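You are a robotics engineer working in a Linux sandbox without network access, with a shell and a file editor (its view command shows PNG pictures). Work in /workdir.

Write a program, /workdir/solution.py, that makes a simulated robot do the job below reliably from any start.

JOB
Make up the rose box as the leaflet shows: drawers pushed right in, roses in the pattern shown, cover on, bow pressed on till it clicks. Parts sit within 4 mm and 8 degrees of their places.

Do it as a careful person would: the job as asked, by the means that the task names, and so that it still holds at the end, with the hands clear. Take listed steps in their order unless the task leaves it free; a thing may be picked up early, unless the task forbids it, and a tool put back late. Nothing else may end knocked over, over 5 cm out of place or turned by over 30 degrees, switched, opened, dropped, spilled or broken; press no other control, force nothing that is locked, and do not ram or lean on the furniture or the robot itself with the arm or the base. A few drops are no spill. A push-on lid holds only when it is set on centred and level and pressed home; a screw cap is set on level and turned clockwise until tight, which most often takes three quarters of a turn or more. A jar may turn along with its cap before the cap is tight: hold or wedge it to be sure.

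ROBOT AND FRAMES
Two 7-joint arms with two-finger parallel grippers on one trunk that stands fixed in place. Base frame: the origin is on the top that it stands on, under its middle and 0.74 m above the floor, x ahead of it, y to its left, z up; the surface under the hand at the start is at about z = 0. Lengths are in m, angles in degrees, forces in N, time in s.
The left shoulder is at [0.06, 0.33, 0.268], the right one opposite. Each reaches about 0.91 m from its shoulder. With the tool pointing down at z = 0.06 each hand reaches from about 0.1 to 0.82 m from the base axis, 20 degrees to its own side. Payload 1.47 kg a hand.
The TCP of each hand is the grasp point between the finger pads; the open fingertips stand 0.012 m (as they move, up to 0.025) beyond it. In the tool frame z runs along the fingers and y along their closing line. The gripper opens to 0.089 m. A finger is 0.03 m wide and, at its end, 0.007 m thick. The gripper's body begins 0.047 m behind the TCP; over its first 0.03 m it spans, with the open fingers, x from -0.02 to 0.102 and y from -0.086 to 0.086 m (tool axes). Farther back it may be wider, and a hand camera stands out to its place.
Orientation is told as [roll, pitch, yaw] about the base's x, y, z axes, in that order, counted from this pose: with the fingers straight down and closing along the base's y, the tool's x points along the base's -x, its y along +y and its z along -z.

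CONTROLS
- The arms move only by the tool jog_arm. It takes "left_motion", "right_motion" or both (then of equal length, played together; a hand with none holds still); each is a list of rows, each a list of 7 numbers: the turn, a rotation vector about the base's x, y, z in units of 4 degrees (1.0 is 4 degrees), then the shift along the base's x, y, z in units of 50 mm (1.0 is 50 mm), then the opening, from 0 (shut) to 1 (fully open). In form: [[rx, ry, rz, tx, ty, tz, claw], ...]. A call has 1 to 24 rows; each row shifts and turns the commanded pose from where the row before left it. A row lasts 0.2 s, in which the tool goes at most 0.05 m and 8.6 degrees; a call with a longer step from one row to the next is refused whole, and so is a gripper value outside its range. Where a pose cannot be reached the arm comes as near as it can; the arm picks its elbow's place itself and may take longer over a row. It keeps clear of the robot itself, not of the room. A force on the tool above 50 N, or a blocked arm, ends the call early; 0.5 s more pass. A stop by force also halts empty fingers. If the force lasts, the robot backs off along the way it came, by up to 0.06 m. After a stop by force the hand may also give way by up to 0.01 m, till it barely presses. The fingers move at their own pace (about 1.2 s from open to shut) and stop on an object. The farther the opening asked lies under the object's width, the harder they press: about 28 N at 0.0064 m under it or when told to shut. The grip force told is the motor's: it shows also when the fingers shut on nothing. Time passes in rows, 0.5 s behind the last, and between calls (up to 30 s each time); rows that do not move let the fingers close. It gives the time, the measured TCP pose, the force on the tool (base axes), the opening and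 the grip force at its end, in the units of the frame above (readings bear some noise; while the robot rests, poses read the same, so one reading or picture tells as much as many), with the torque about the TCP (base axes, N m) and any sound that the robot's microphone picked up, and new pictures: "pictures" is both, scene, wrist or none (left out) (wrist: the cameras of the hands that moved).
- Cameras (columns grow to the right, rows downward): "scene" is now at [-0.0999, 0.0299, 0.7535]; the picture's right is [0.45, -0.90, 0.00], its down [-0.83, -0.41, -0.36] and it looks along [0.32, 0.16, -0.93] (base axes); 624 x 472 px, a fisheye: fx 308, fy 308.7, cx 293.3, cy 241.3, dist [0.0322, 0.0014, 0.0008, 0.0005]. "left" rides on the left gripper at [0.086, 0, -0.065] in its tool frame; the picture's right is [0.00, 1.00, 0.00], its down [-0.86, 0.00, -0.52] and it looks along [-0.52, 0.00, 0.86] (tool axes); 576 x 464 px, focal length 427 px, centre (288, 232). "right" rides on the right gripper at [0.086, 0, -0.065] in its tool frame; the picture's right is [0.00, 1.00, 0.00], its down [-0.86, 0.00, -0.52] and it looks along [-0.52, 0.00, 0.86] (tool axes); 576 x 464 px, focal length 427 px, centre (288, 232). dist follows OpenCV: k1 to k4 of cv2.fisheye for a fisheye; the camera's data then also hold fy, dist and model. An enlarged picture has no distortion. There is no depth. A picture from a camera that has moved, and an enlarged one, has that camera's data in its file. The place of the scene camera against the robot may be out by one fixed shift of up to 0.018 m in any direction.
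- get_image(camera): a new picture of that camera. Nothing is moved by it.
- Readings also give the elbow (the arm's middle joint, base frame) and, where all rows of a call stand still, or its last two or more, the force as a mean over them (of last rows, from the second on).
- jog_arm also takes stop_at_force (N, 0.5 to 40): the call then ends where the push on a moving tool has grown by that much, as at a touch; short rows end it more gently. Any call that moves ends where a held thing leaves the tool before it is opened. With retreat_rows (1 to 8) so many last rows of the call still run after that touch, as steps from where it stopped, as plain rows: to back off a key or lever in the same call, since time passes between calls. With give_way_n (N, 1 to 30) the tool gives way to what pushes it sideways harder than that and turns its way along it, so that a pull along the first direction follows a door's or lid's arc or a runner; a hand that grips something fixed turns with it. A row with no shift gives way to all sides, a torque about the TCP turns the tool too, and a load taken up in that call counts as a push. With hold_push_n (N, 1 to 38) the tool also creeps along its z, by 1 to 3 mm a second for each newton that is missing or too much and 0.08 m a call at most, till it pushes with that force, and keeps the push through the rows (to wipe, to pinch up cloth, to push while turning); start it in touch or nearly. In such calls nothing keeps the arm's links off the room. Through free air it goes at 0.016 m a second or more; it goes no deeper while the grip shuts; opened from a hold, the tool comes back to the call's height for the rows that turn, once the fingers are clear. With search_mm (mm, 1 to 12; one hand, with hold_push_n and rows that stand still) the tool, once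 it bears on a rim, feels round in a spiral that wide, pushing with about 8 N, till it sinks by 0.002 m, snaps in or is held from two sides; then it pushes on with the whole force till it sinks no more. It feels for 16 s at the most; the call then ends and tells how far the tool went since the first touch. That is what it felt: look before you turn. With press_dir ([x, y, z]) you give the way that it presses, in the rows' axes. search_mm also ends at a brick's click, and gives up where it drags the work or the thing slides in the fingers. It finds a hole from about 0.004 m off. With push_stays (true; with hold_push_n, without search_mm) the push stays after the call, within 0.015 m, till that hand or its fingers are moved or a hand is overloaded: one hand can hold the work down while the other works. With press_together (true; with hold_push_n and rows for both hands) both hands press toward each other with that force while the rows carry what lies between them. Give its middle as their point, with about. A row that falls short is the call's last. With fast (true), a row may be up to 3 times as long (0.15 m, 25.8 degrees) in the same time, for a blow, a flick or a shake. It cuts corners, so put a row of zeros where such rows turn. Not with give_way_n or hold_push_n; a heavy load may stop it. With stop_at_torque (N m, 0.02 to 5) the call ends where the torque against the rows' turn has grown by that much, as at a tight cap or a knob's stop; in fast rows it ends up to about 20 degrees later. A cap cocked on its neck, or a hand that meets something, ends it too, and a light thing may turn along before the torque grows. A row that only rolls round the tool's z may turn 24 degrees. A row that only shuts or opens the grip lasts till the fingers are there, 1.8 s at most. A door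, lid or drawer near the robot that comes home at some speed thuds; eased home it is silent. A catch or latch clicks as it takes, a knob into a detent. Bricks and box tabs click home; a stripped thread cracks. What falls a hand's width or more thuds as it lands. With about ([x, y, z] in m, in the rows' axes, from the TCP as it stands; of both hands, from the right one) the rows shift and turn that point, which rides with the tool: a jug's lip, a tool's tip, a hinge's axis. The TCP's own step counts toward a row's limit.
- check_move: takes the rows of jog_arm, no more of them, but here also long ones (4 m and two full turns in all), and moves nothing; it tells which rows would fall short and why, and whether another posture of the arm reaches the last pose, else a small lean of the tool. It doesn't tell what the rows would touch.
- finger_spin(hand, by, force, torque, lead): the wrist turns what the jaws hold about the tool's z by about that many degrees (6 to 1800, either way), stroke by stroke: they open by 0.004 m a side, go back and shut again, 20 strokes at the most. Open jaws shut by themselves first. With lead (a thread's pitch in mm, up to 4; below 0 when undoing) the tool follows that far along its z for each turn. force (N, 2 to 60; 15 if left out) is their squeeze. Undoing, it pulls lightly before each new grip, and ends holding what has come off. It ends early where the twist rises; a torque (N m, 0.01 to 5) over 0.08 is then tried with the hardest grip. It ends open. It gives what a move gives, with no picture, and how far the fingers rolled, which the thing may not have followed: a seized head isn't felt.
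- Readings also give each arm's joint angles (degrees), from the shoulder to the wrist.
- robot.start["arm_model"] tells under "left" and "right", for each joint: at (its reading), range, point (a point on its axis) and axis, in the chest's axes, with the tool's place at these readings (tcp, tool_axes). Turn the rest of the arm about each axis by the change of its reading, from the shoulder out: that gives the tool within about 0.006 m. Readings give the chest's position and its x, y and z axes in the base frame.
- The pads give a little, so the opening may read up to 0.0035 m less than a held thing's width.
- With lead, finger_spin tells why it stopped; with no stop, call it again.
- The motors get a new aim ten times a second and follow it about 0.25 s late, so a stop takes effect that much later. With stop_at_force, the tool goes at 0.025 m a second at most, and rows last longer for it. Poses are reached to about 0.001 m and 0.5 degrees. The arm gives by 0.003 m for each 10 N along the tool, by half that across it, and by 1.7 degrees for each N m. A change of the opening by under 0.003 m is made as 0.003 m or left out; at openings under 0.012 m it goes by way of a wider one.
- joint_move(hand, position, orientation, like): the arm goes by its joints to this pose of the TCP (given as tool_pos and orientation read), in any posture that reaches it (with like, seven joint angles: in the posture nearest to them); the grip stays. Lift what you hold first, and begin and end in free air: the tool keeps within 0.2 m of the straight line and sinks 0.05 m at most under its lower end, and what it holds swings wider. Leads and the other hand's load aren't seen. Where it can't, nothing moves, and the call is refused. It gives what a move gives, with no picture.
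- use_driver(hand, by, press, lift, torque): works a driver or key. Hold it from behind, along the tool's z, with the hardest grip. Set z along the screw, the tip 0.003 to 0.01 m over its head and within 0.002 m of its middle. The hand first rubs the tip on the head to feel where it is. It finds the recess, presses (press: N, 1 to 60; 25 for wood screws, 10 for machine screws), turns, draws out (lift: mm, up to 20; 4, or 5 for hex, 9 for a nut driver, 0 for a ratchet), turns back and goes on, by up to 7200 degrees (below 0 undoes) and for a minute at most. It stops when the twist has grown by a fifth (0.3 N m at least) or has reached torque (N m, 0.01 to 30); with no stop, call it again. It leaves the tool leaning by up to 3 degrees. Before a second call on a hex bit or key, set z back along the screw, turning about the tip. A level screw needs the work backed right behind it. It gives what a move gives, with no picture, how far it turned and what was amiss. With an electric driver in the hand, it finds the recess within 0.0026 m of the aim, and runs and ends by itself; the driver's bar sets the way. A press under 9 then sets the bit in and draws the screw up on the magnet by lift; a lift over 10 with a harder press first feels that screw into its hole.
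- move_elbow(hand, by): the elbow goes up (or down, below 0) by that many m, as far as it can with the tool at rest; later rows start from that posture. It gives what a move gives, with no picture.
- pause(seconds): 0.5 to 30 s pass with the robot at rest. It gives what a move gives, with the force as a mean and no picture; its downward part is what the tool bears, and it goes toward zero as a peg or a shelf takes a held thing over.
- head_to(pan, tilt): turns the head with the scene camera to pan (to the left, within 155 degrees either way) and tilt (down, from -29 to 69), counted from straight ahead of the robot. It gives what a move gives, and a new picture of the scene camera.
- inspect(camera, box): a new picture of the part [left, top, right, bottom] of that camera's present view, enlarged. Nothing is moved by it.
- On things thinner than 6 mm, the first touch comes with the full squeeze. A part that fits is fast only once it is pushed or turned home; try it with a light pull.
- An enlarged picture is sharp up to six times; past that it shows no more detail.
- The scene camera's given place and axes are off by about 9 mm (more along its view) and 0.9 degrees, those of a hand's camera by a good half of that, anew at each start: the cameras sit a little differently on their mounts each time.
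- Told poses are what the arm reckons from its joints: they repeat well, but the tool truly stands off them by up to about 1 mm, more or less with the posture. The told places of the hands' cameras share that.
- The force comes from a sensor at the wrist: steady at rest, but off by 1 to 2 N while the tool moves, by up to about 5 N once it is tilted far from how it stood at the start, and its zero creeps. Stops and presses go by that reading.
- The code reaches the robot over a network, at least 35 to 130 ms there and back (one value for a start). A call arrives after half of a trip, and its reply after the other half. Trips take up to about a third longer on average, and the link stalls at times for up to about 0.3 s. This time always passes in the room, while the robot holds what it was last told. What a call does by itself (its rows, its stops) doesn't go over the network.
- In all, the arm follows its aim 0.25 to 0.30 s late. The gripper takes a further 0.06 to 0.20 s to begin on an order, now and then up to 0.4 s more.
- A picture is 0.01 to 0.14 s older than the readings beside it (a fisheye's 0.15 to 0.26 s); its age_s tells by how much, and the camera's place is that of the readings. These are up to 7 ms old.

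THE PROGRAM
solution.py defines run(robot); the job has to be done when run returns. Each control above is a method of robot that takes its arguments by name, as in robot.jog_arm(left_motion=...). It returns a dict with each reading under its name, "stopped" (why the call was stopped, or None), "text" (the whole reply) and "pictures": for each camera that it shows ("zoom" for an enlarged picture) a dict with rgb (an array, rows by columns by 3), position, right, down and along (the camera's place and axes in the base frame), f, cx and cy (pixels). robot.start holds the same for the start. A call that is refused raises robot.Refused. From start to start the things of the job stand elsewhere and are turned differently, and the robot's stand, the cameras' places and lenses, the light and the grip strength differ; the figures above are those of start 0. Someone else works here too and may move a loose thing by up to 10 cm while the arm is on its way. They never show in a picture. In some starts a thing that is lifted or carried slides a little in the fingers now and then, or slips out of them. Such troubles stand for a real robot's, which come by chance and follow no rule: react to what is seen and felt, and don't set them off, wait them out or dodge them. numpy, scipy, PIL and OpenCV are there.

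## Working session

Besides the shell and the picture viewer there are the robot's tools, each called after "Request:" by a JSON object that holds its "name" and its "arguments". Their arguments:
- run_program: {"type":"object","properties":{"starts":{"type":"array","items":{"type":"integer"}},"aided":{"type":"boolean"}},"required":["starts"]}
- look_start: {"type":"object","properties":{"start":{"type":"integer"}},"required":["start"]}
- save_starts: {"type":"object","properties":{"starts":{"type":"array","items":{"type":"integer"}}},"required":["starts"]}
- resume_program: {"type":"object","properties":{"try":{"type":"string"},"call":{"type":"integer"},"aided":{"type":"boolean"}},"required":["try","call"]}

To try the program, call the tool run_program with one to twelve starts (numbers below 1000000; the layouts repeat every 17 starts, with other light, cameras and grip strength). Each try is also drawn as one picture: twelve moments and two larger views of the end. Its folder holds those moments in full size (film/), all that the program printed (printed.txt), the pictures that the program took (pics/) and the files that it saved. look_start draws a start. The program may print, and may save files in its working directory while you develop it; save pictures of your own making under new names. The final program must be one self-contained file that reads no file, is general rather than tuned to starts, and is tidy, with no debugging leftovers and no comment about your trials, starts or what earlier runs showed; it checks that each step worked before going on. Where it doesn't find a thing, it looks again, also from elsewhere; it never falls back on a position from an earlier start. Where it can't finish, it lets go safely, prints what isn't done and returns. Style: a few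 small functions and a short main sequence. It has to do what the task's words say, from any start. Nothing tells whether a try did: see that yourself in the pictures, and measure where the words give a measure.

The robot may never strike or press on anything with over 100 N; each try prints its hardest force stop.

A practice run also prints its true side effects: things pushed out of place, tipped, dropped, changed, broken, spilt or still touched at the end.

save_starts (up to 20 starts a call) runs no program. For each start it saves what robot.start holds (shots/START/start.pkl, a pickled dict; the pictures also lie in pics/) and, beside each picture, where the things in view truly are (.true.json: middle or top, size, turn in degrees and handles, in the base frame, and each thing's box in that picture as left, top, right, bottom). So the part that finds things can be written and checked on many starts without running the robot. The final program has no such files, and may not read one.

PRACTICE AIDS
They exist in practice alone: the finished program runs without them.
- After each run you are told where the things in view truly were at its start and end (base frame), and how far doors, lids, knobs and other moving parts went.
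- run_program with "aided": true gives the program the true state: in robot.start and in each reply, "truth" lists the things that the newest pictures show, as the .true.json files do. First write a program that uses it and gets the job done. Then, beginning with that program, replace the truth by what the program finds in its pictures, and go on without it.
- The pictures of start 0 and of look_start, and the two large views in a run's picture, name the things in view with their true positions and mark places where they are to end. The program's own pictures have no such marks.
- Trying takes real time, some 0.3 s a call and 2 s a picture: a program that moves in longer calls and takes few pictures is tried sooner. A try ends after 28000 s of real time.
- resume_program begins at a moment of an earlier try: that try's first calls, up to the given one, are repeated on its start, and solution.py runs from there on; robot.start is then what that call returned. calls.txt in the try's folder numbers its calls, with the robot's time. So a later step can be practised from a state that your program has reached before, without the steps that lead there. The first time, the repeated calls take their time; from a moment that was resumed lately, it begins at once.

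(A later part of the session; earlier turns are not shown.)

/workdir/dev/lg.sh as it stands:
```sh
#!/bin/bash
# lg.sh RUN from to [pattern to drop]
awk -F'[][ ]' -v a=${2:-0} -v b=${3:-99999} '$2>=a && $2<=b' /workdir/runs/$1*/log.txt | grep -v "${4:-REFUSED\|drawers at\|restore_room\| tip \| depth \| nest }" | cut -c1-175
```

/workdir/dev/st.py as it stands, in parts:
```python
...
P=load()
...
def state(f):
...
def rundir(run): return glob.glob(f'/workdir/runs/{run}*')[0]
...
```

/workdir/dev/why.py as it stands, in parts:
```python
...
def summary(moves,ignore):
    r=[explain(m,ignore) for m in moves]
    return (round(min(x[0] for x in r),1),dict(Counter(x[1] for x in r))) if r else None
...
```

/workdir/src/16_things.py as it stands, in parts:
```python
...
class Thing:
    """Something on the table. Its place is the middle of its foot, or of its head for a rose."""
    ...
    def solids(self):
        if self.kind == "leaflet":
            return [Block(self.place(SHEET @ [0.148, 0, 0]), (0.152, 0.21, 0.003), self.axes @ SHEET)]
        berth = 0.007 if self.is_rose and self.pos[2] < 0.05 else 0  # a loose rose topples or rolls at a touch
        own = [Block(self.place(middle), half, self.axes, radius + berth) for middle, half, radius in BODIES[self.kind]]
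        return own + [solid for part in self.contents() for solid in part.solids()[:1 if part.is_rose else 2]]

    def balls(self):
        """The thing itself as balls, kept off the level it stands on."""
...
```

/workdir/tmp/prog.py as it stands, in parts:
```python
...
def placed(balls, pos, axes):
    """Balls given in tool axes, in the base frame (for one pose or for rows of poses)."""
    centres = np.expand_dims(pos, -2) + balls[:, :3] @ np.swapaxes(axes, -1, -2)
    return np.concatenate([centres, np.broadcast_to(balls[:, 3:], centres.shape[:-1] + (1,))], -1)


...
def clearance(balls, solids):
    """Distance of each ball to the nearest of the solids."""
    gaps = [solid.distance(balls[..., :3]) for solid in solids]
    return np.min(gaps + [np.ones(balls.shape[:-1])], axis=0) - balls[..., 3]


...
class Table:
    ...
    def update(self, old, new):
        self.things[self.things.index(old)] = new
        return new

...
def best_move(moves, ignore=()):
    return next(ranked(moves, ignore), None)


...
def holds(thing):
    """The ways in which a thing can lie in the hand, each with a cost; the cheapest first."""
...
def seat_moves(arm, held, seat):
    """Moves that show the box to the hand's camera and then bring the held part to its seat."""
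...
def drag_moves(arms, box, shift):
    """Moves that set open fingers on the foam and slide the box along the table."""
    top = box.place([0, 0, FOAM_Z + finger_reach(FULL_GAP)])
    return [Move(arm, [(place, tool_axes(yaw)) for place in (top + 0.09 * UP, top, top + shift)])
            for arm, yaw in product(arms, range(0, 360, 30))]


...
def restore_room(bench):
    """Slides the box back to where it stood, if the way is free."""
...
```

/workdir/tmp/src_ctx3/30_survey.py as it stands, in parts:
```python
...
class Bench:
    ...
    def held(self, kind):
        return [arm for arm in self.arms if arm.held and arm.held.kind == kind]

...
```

View /workdir/tmp/a.png

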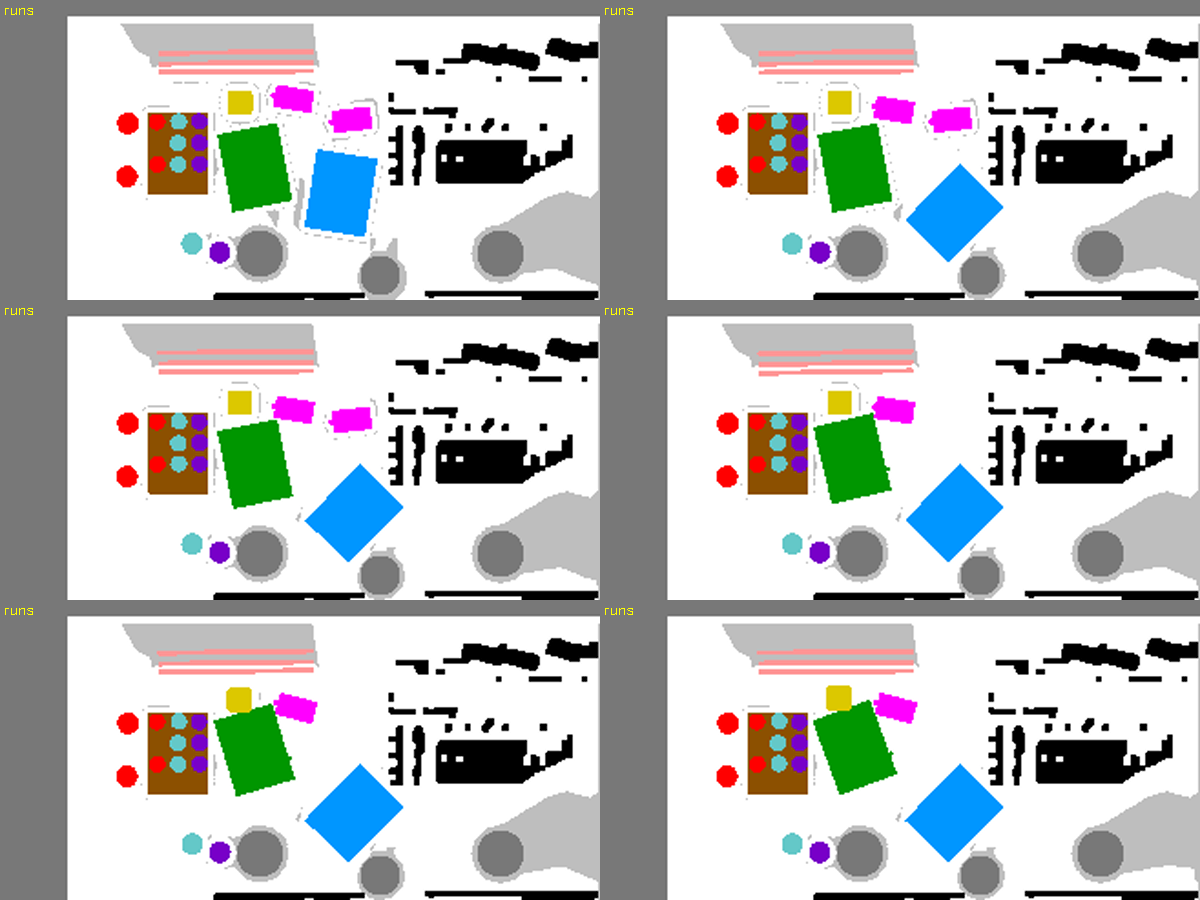

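```bash
cd /workdir/dev && cat mv.py | head -20; python3 mv.py 039_start41 113 118; python3 mv.py 039_start41 191 197; python3 mv.py 039_start41 232 237;  python3 mv.py 039_start41 271 275; python3 mv.py 039_start41 373 383
```

```text
from st import *
def moves(run):
    f=open(glob.glob(f'/workdir/runs/{run}*')[0]+'/moves.pkl','rb'); out=[]
    try:
        while 1: out.append(pickle.load(f))
    except EOFError: return out
if __name__=='__main__':
    for m in moves(sys.argv[1]):
        if int(sys.argv[2])<=m['n']<=int(sys.argv[3]):
            r=m['r']; s=m['side']; print(m['n'],m['name'][:3],s[0],np.round(r[s+'_tool_pos'],3),np.round(r[s+'_joint angles']).astype(int),'elb',np.round(r[s+'_elbow'],2),*(('like',np.round(m['k']['like']).astype(int)) if 'like' in m['k'] else (np.round(r[s+'_ft_force'],1),r[s+'_finger_gap'])),'STOP' if r['stopped'] else '')
114 jog l [0.459 0.264 0.076] [ -1   4  15 140 -21  39 111] elb [0.13 0.32 0.56] [-3.8  0.3  8.4] 0.0737 
115 jog l [0.46  0.265 0.076] [ -1   4  15 140 -21  39 111] elb [0.13 0.32 0.56] [1.4 0.2 1.6] 0.0724 STOP
116 jog l [0.461 0.264 0.076] [ -1   4  15 140 -21  39 111] elb [0.13 0.32 0.56] [ 1.7 -0.1  1.2] 0.0719 STOP
117 jog l [0.46  0.264 0.2  ] [  0 -10  15 132 -11  59 101] elb [0.06 0.32 0.56] [0.2 0.3 0.3] 0.0713 
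118 jog l [0.46  0.264 0.2  ] [  0 -10  14 133 -10  58 100] elb [0.06 0.32 0.56] [0.3 0.3 0. ] 0.0889 
192 jog l [0.461 0.266 0.076] [ 16   4  -2 140 -19  39 -70] elb [0.13 0.31 0.56] [-4.5  0.9 10.5] 0.0737 
193 jog l [0.461 0.265 0.075] [ 16   4  -2 140 -19  38 -70] elb [0.13 0.31 0.56] [ 1.3 -0.9 -0.4] 0.0812 STOP
194 jog l [0.46  0.265 0.033] [ 16  11  -3 142 -23  30 -66] elb [0.16 0.3  0.55] [0.4 0.1 0. ] 0.0708 
195 jog l [0.46  0.265 0.033] [ 16  10  -3 142 -23  30 -66] elb [0.16 0.3  0.55] [0.  0.1 0.2] 0.0552 
196 jog l [0.46  0.264 0.083] [ 16   3  -2 141 -20  38 -70] elb [0.12 0.31 0.56] [-0.2 -0.1  0.4] 0.0519 STOP
197 jog l [0.46  0.264 0.2  ] [ 16 -10  -1 133 -14  58 -76] elb [0.06 0.33 0.57] [0.3 0.1 0. ] 0.0519 
233 jog l [0.459 0.268 0.074] [ -1   3  10 142  -2  35  91] elb [0.13 0.32 0.56] [-2.5  1.1  5.5] 0.0737 
234 jog l [0.46  0.268 0.074] [ -1   4  10 142  -2  35  91] elb [0.13 0.32 0.56] [0.5 0.1 2.9] 0.0728 STOP
235 jog l [0.461 0.268 0.074] [ -1   4  10 142  -1  35  90] elb [0.13 0.32 0.56] [ 0.7 -0.7  2.6] 0.0728 STOP
236 jog l [0.46  0.268 0.2  ] [ -1 -11   9 133   2  57  88] elb [0.06 0.32 0.57] [ 0.2  0.2 -0.4] 0.0715 
237 jog l [0.46  0.268 0.2  ] [ -1 -11   9 133   2  57  88] elb [0.06 0.32 0.57] [ 0.4  0.2 -0.2] 0.0884 
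272 jog r [0.466 0.263 0.079] [ 52  51   4  70   2  47 -22] elb [ 0.22 -0.12  0.41] [-1.5  0.9  6.2] 0.0719 
273 jog r [0.467 0.261 0.08 ] [ 51  50   4  70   2  48 -22] elb [ 0.22 -0.12  0.41] [1.  1.  0.6] 0.0708 STOP
274 jog r [0.466 0.26  0.08 ] [ 52  50   4  71   2  48 -22] elb [ 0.22 -0.12  0.41] [0.9 0.8 0.3] 0.0708 STOP
275 jog r [0.466 0.26  0.2  ] [ 52  44   4  61   1  64 -21] elb [ 0.21 -0.14  0.44] [ 0.2  0.8 -0.9] 0.0708 
374 jog l [0.475 0.211 0.116] [  2   2  14 134  -1  43 131] elb [0.12 0.32 0.56] [ 0.6  0.4 -0.6] 0.0552 
375 jog l [0.475 0.209 0.033] [  4  14  12 137  -6  29 135] elb [0.18 0.31 0.54] [ 0.5  0.1 -0.1] 0.0552 STOP
376 jog l [0.476 0.209 0.032] [  4  14  12 137  -6  29 135] elb [0.18 0.31 0.54] [0.1 0.5 0.1] 0.0552 STOP
377 jog l [0.474 0.208 0.036] [  4  14  12 137  -6  30 134] elb [0.18 0.31 0.54] [0.4 0.3 1. ] 0.0552 
378 jog l [0.448 0.271 0.036] [ -2   8  10 145  -2  28 124] elb [0.15 0.32 0.55] [ 1.6 -1.1  0.6] 0.0552 
379 jog l [0.448 0.27  0.036] [ -2   8  10 145  -2  28 124] elb [0.15 0.32 0.55] [ 0.7  0.1 -0.2] 0.0669 
380 jog l [0.448 0.27  0.146] [ -2  -8  10 140   2  48 121] elb [0.07 0.32 0.56] [ 0.6  0.3 -0.2] 0.0669 
381 jog l [0.448 0.27  0.146] [ -2  -8  10 140   2  48 121] elb [0.07 0.32 0.56] [ 0.6  0.4 -0.1] 0.0889 
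382 joi l [0.377 0.314 0.225] [ 10 -13   7 131 -18  84 142] elb [0.05 0.33 0.57] like [ 11 -13   6 131 -18  84 142] 
```

```bash
cd /workdir/dev && cat ps.py | head; python3 ps.py 039_start41 2 560 361 366 373 383
```

```text
"""ps.py RUN cols width n..."""
from st import *
ps=pictures(sys.argv[1]); ks=[max(k for k in ps if k<=int(n)) for n in sys.argv[4:]]
show([pic(ps[k])['rgb'] for k in ks],int(sys.argv[2]),int(sys.argv[3]),ks)
```

View /workdir/tmp/a.png

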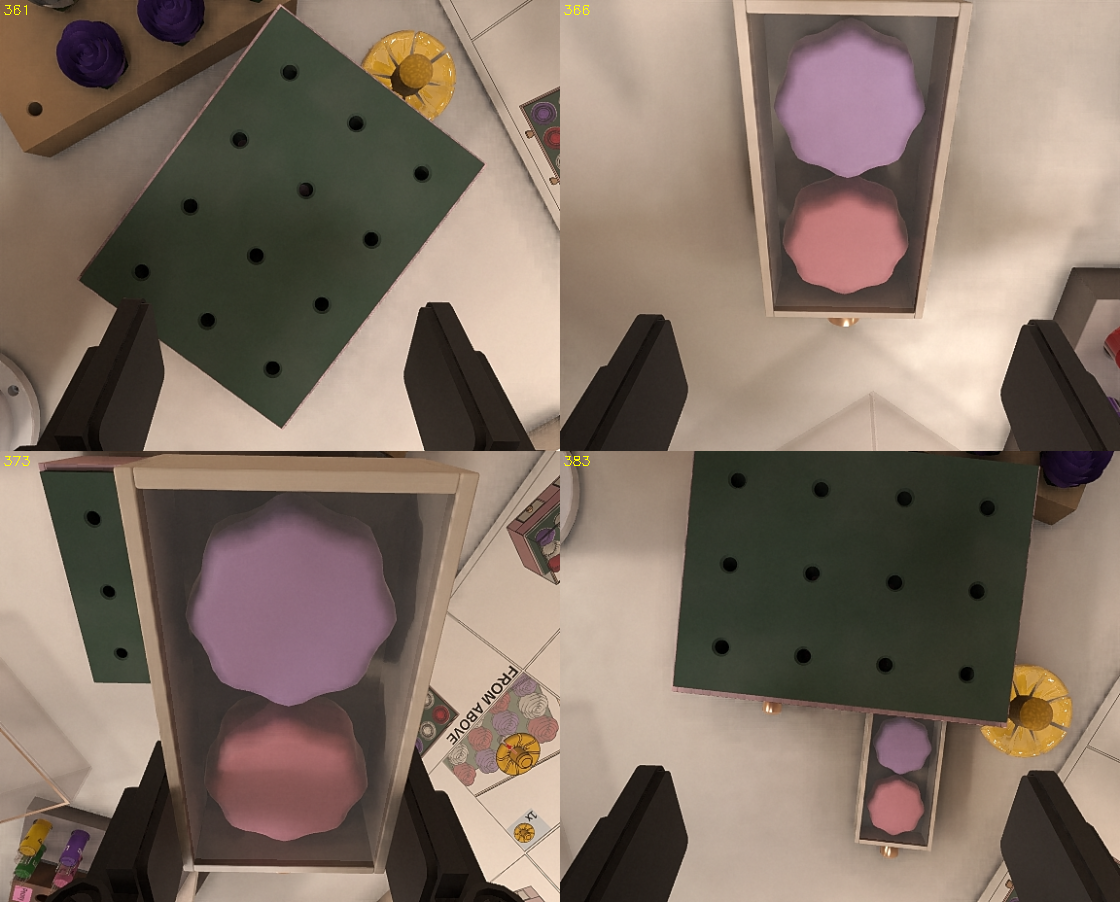

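```bash
cd /workdir/dev && python3 ps.py 039_start41 3 400 161 373 440; python3 mv.py 039_start41 162 167; python3 mv.py 039_start41 367 372;  python3 mv.py 039_start41 441 446; ./lg.sh 039_start41 440 470; grep -n "drawers at" ../runs/039_start41/log.txt | cut -c1-200 | sed -n 1,8p
```

```text
162 jog l [0.293 0.167 0.116] [ 25 -28  11 163   7  45 131] elb [-0.02  0.36  0.55] [-0.2  0.3 -1.6] 0.0552 
163 jog l [0.293 0.166 0.032] [ 23  -9  14 166   6  23 133] elb [0.06 0.32 0.56] [ 0.4  0.2 -0.8] 0.0552 STOP
164 jog l [0.293 0.167 0.032] [ 23  -9  14 166   6  23 133] elb [0.06 0.32 0.56] [ 0.4  0.2 -0.8] 0.0552 STOP
165 jog l [0.292 0.167 0.036] [ 23 -10  13 167   7  23 131] elb [0.05 0.32 0.56] [ 0.2  0.3 -1. ] 0.0552 
166 jog l [0.28  0.231 0.036] [ 19 -20   8 174   5  25 123] elb [0.01 0.34 0.56] [ 0.3  0.2 -0.9] 0.0552 
167 jog l [0.28  0.231 0.036] [ 19 -20   8 174   5  25 123] elb [0.01 0.34 0.56] [ 0.4  0.3 -0.2] 0.0669 
367 jog l [0.398 0.07  0.073] [ 30   7   8 137  -2  36  39] elb [0.13 0.28 0.55] [0.5 0.4 0.1] 0.0708 
368 jog l [0.398 0.07  0.033] [ 30  13   7 138  -3  29  40] elb [0.16 0.27 0.54] [ 0.4  0.3 -0.1] 0.0708 
369 jog l [0.398 0.07  0.033] [ 30  13   7 138  -3  29  40] elb [0.16 0.27 0.54] [0.7 0.2 0. ] 0.0552 
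370 jog l [0.399 0.07  0.082] [ 29   6   8 137  -1  38  38] elb [0.13 0.28 0.55] [ 0.6  0.3 -0.7] 0.0552 
371 jog l [0.398 0.07  0.122] [ 29   1   8 135   0  44  38] elb [0.1  0.3  0.56] [ 0.6  0.5 -0.6] 0.0552 
372 joi l [0.398 0.381 0.292] [ -6 -27  -2 132  -1  75 106] elb [-0.02  0.32  0.55] like [ -7 -27  -1 132   0  75 106] 
441 jog l [0.452 0.265 0.118] [ -4  -4  14 141   1  43 -57] elb [0.09 0.32 0.56] [ 0.7  0.4 -1. ] 0.0552 
442 jog l [0.451 0.264 0.033] [ -4   9  13 144  -4  27 -52] elb [0.16 0.32 0.55] [ 0.5  0.4 -0.5] 0.0552 STOP
443 jog l [0.452 0.264 0.033] [ -4   9  13 144  -4  27 -52] elb [0.16 0.32 0.55] [0.2 0.6 0.1] 0.0552 STOP
444 jog l [0.451 0.265 0.038] [ -4   8  13 144  -4  28 -53] elb [0.15 0.33 0.55] [ 0.8  0.5 -0.9] 0.0552 
445 jog l [0.425 0.322 0.037] [ -9   3  10 151  -1  26 -63] elb [0.13 0.33 0.56] [ 0.9  0.9 -0.3] 0.0552 
446 jog l [0.425 0.322 0.037] [ -9   3  10 151  -1  26 -63] elb [0.13 0.33 0.56] [ 0.8  0.6 -0.1] 0.0669 
[440 746s] check_box 0.0005 0.8
[450 766s] drawer out 0.0434 0.0004
[460 785s] drawer out 0.0001 -0.0009
[460 785s] == fetch [0 1 2 3] real 707 cpu 117
[460 785s] plan white(0.087,0.515,0.046 y0 s0.87)<-0.5,0.1 t0> left 1 2.0 150
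[464 791s] hover white(0.086,0.516,0.046 y0 s0.75)<-1.2,0.7 t0> [-0.0003 -0.0001  0.    ] 0.53
27:[183 323s] drawers at [0.4]
34:[226 387s] drawers at [-0.5]
37:[226 387s] drawers at [-0.5]
43:[265 445s] drawers at [-0.7]
46:[265 445s] drawers at [-0.7]
52:[305 508s] drawers at [-0.1]
55:[305 508s] drawers at [-0.1]
61:[345 577s] drawers at [-1.0]
```

View /workdir/tmp/a.png

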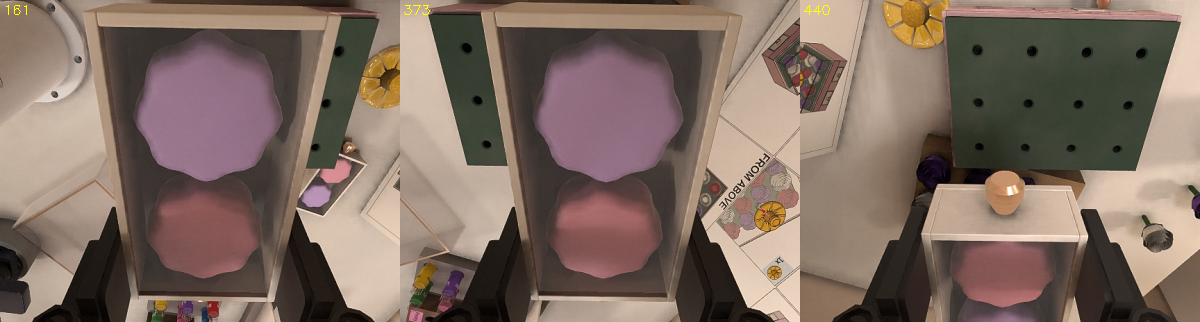

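```bash
cd /workdir/dev && sed -n 1,75p ../src/16_things.py; cat > k28.py <<'E'
from why import *
from dataclasses import replace
import time
np.set_printoptions(suppress=True,linewidth=160,precision=3)
for run in sys.argv[1:]:
    fs=sorted(glob.glob(rundir(run)+'/state_*restore_room.pkl'),key=lambda f:int(f.split('state_')[1].split('_')[0]))
    b=state(fs[0]); t=b.table; box=t.box; out=[]; t0=time.time()
    for seat in (0,3,8,11):
        full=t.update(box,replace(box,filled=set(range(14))-{seat}))
        rose=P.Thing('red',P.MIDDLE)
        opts=[replace(m,cost=c) for c,held in P.holds(rose) for arm in b.arms for m in P.seat_moves(arm,held,seat)]
        m=P.best_move(opts); out.append(m and (m.arm.side[0],round(float(m.cost),1)))
        t.update(full,box)
    print(run,box.pos[:2],round(box.yaw),t.box_place,out,round(time.time()-t0,1))
E
timeout 550 python3 k28.py 039_start25 039_start42 039_start41 038_start22 038_start24 038_start23 039_start32 039_start34 038_start31 038_start28
```

```text
# ---------------------------------------------------------------- things

def disc(x, y, *rings):
    """Points on level circles, each given as (radius, z)."""
    circle = turn("Z", np.arange(0, 360, 15))[:, :, 0]
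    return np.concatenate([radius * circle + [x, y, z] for radius, z in rings])


def slab(x, y, half, *heights):
    return np.array([[x + sx * half[0], y + sy * half[1], z] for sx in (-1, 1) for sy in (-1, 1) for z in heights])


def frame(channel, half, width, z):
    """The four sides of a level rim."""
    return [(channel, slab(*s * way * (half - width), np.where(way, width, half), z)) for way in np.eye(2) for s in (-1, 1)]


def rose_shape(colour):
    return [("green", disc(0, 0, (0.002, -HEAD_TO_TIP), (0.0033, -0.044), (0.0033, -0.019))),
            ("green", disc(0, 0, (0.005, -0.02), (0.012, -0.016), (0.0152, -0.011))),
            (colour, disc(0, 0, (0.0155, -0.011), (0.0198, -0.001), (0.0195, 0.008), (0.012, HEAD_TO_TOP)))]


COLOURS = ("red", "white", "purple")
NAMES = {"drawer": "drawer", "cover": "cover", "bow": "bow", **{colour: colour + " rose" for colour in COLOURS}}
SHEET = turn("Y", 30.5) @ np.array([[0, 0, 1], [0, 1, 0], [1, 0, 0]])  # from (up the leaflet, to its left, 0)

# What each kind looks like: convex parts in its own axes, each with the channel that shows it.
SHAPES = {
    "box": [("foam", slab(0, 0, FOAM_HALF, RIM_Z, FOAM_Z))],
    "veiled box": [("dim", np.r_[slab(0, 0, FOAM_HALF, FOAM_Z), slab(0, 0, (0.09, 0.065), 0.1)])],
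    "drawer": [("pink", disc(0, -0.0222, (0.018, 0.025))), ("lilac", disc(0, 0.0222, (0.018, 0.025))),
               *frame("cream", DRAWER_HALF, 0.0012, DRAWER_Z)],
    "cover": frame("copper", BOX_HALF - 0.0011, 0.0016, COVER_Z),
    "peg": [("peg", disc(0, 0, (0.0062, PEG_Z - 0.003), (0.0062, PEG_Z - 0.001)))],
    "bow": [("yellow", disc(0, 0, (BOW_RADIUS, 0.001), (BOW_RADIUS - 0.002, 0.01)))],
    "rack": [("brown", slab(0, 0, RACK_HALF, 0, RACK_Z))],
    "leaflet": [("ink", part @ SHEET.T) for part in (
        slab(0.0425, -0.101, (0.0315, 0.041), 0), disc(0.048, 0.098, (0.036, 0)), disc(0.126, 0.147, (0.03, 0)),
        disc(0.125, 0.048, (0.028, 0)), slab(0.116, -0.052, (0.026, 0.049), 0))],
    **{colour: rose_shape(colour) for colour in COLOURS},
}

# What room each kind takes: blocks in its own axes, each as (middle, half sizes, radius).
BODIES = {
    "box": [((0, 0, 0), (*BOX_HALF, FOAM_Z), 0)],
    "drawer": [((0, 0, 0), (*DRAWER_HALF, DRAWER_Z), 0), ((0, -0.056, 0.015), (0, 0, 0), 0.007)],
    "cover": [((0, 0, 0), (*BOX_HALF, COVER_Z), 0), ((0, 0, 0.06), (0, 0, 0.007), 0.007)],
    "bow": [((0, 0, 0), (0.022, 0.022, 0), 0.013), ((0, 0, 0), (0, 0, 0.018), 0.012)],
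    "rack": [((0, 0, 0), (*RACK_HALF, RACK_Z), 0)],
    "lane": [((0, 0, 0), (0.04, 0.064, DRAWER_Z), 0)],
    **dict.fromkeys(COLOURS, [((0, 0, 0), (0, 0, 0), HEAD_RADIUS), ((0, 0, -0.03), (0, 0, 0.012), 0.0035)]),
}

# How well a match must score in a close picture to count as the thing.
LEAST_SCORE = {"rack": 0.32, "cover": 0.2, "drawer": 0.32, "bow": 0.45, "red": 0.5, "purple": 0.5, "white": 0.42}


@dataclass(eq=False)
class Thing:
    """Something on the table. Its place is the middle of its foot, or of its head for a rose."""
    kind: str
    pos: np.ndarray
    axes: np.ndarray = field(default_factory=lambda: np.eye(3))
    score: float = 0.0
    filled: set = field(default_factory=set)  # of the box: the seats that have their parts
    ajar: dict = field(default_factory=dict)  # of the box: by how much drawers still stand out of their seats

    yaw = property(lambda self: heading(self.axes[:, 0]))
    tilt = property(lambda self: np.degrees(np.arccos(self.axes[2, 2].clip(-1, 1))))
    is_rose = property(lambda self: self.kind in COLOURS)

    def place(self, points):
039_start25 [0.243 0.24 ] -3 [0.279 0.308 0.   ] [None, ('l', 1.0), ('l', 3.6), ('l', 0.8)] 4.4
039_start42 [0.276 0.316] 6 None [('l', 6.3), ('l', 0.7), ('l', 4.3), ('l', 0.7)] 3.7
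039_start41 [0.333 0.403] 25 None [('l', 2.0), ('l', 0.6), ('l', 1.6), ('l', 0.7)] 2.7
038_start22 [0.477 0.316] -90 [0.279 0.317 0.   ] [('l', 0.8), ('l', 0.9), ('l', 0.7), ('l', 0.7)] 1.4
038_start24 [0.294 0.356] 9 None [('l', 4.0), ('l', 0.7), ('l', 3.7), ('l', 0.7)] 3.7
038_start23 [ 0.328 -0.038] -91 [ 0.257 -0.053  0.   ] [('r', 0.7), ('r', 0.7), ('r', 0.8), ('r', 0.7)] 1.5
039_start32 [0.474 0.209] -89 [0.326 0.237 0.   ] [('l', 0.6), ('l', 0.7), ('l', 0.6), ('l', 0.8)] 1.4
039_start34 [ 0.292 -0.054] 8 [ 0.25  -0.096  0.   ] [('r', 0.8), ('r', 0.9), ('l', 0.8), ('r', 0.7)] 1.5
038_start31 [ 0.335 -0.046] -88 [ 0.248 -0.078  0.   ] [('l', 0.9), ('r', 0.7), ('r', 0.8), ('r', 0.7)] 1.5
038_start28 [ 0.334 -0.078] -90 [ 0.288 -0.065  0.   ] [('r', 0.8), ('r', 0.8), ('r', 0.8), ('r', 0.9)] 1.4
```

```bash
cd /workdir/dev && python3 mv.py 039_start25 187 197; cat > k29.py <<'E'
from why import *
np.set_printoptions(suppress=True,linewidth=160,precision=3)
b=state('../runs/039_start25/state_188_restore_room.pkl'); t=b.table
shift=t.box_place-t.box.pos
way=P.placed(t.box.balls(),shift*np.linspace(0,1,5)[:,None],np.eye(3))
print(P.clearance(way,t.solids([t.box])).min(1),[a.held and a.held.kind for a in b.arms])
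print(summary(P.drag_moves(b.free_arms,t.box,shift),[t.box]))
E
python3 k29.py; sed -n 75,135p ../src/16_things.py; cat ed.py sub.py | head -40
```

```text
187 joi r [0.259 0.207 0.226] [ 42  10  22 112  29  45 -76] elb [ 0.12 -0.25  0.55] like [ 44  10  19 112  30  46 -76] 
189 joi r [0.26  0.209 0.225] [ 42  11  22 112  29  45 -75] elb [ 0.12 -0.25  0.55] like [ 47  11  17 112  30  46 -76] 
191 joi r [ 0.416 -0.534  0.41 ] [  36  -21  -52   98  -17   95 -120] elb [ 0.02 -0.41  0.55] like [  36  -21  -52   98  -16   95 -120] 
192 joi l [0.395 0.532 0.432] [  14  -19  -37   99   -7   95 -144] elb [0.01 0.37 0.56] like [  14  -19  -37   99   -7   95 -144] 
193 joi l [0.452 0.135 0.192] [  32   -2  -12  126   16   60 -108] elb [0.1  0.32 0.56] like [  35   -2  -15  125   16   60 -108] 
194 jog l [0.453 0.134 0.086] [  31    9  -10  132   23   44 -116] elb [0.15 0.29 0.55] [-0.4 -0.1 -2.1] 0.0137 STOP
195 jog l [0.453 0.134 0.086] [  31    9  -10  132   23   44 -116] elb [0.15 0.29 0.55] [-0.3 -0.2  0.3] 0.0403 
196 jog l [0.452 0.134 0.176] [  31   -1  -10  127   17   57 -109] elb [0.11 0.31 0.56] [-0.4 -0.1  0.2] 0.0403 
197 joi l [0.43  0.388 0.111] [ -29    9    2  130   35   69 -144] elb [0.15 0.38 0.55] like [ -30    9    3  130   35   69 -144] 
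[0.015 0.023 0.028 0.02  0.012] [None, 'cover']
(inf, {'links0': 12})
    def place(self, points):
        return self.pos + np.asarray(points) @ self.axes.T

    def local(self, points):
        return (points - self.pos) @ self.axes

    def turned(self, angle):
        return replace(self, axes=turn("Z", angle) @ self.axes)

    def moved(self, shift):
        return replace(self, pos=self.pos + shift)

    def carried(self, pos, axes):
        """The thing, given in the axes of a pose, in the base frame."""
        return replace(self, pos=pos + axes @ self.pos, axes=axes @ self.axes)

    def seen_from(self, pos, axes):
        """The thing in the axes of a pose."""
        return self.carried(-pos @ axes, axes.T)

    def seat(self, number):
        """The part that belongs in one of the box's seats, as it sits there."""
        return Thing(SEATS[number][0], self.place(SEATS[number][1]), self.axes)

    def contents(self):
        return [self.seat(number) for number in self.filled]

    def open_seats(self, seats):
        return [number for number in seats if number not in self.filled]

    def parts(self):
        if COVER in self.filled:
            return Thing("veiled box", self.pos, self.axes).parts() + self.seat(COVER).parts()
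        heads = [(None, part.parts()[-1][1]) for part in self.contents() if part.is_rose]
        planted = self.is_rose and self.tilt < 1 and self.pos[2] > 0.05  # its stem is in a hole
        return [(channel, self.place(points)) for channel, points in SHAPES[self.kind][int(planted):]] + heads

    def channels(self):
        return {channel for channel, _ in self.parts() if channel}

    def solids(self):
        if self.kind == "leaflet":
            return [Block(self.place(SHEET @ [0.148, 0, 0]), (0.152, 0.21, 0.003), self.axes @ SHEET)]
        berth = 0.007 if self.is_rose and self.pos[2] < 0.05 else 0  # a loose rose topples or rolls at a touch
        own = [Block(self.place(middle), half, self.axes, radius + berth) for middle, half, radius in BODIES[self.kind]]
        return own + [solid for part in self.contents() for solid in part.solids()[:1 if part.is_rose else 2]]

    def balls(self):
        """The thing itself as balls, kept off the level it stands on."""
        if self.is_rose:
            return placed(np.array([[0, 0, 0, HEAD_RADIUS - 0.003], [0, 0, -0.035, 0.003]]), self.pos, self.axes)
        (_, half, radius), *others = BODIES[self.kind]
        plan = lattice(np.add(half[:2], radius) - 0.008, 0.025)
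        levels = [np.c_[plan + z * UP, np.full(len(plan), 0.008)] for z in np.arange(0.016, max(half[2], 0.02), 0.027)]
        return placed(np.vstack(levels + [[*middle, radius] for middle, _, radius in others if middle[2]]),
                      self.pos, self.axes)


# ---------------------------------------------------------------- finding things in pictures

def edges(image):
from sub import *
sub('40','''def plans(arms, thing, goals, moves_to, ignore=()):''','''def can_carry(taking, putting):
    """Whether the arm has a way from the end of one move to the start of the next, with the other arm at its rest."""
    arm, other, (pos, axes) = copy(taking.arm), copy(taking.arm.other), taking.poses[-1]
    lifted = inverse(arm.side, pos + taking.lift * UP, axes)
    arm.other, arm.held = other, putting.held
    arm.readings = other.readings = {**arm.readings, other.side + "_joint angles": other.home.postures[0],
                                     arm.side + "_joint angles": lifted[norm(lifted - taking.postures[0]).argmin()]}
    return bool(arm.route(putting.postures, []))


def plans(arms, thing, goals, moves_to, ignore=()):''')
sub('40','''            if putting:
                yield''','''            bulky = thing.kind == "cover" and moves_to is put_moves
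            if putting and (not bulky or can_carry(taking, putting)):
                yield''')
def sub(f,a,b):
    import glob
    f=glob.glob(f'/workdir/src/{f}*')[0] if '/' not in f else f
    s=open(f).read(); assert a in s,(f,a); open(f,'w').write(s.replace(a,b,1))
def cut(f,a,b,new):
    """replace from the start of a up to (not including) b"""
    import glob
    f=glob.glob(f'/workdir/src/{f}*')[0] if '/' not in f else f
    s=open(f).read(); i=s.index(a); j=s.index(b,i+1) if b else len(s); open(f,'w').write(s[:i]+new+s[j:])
```

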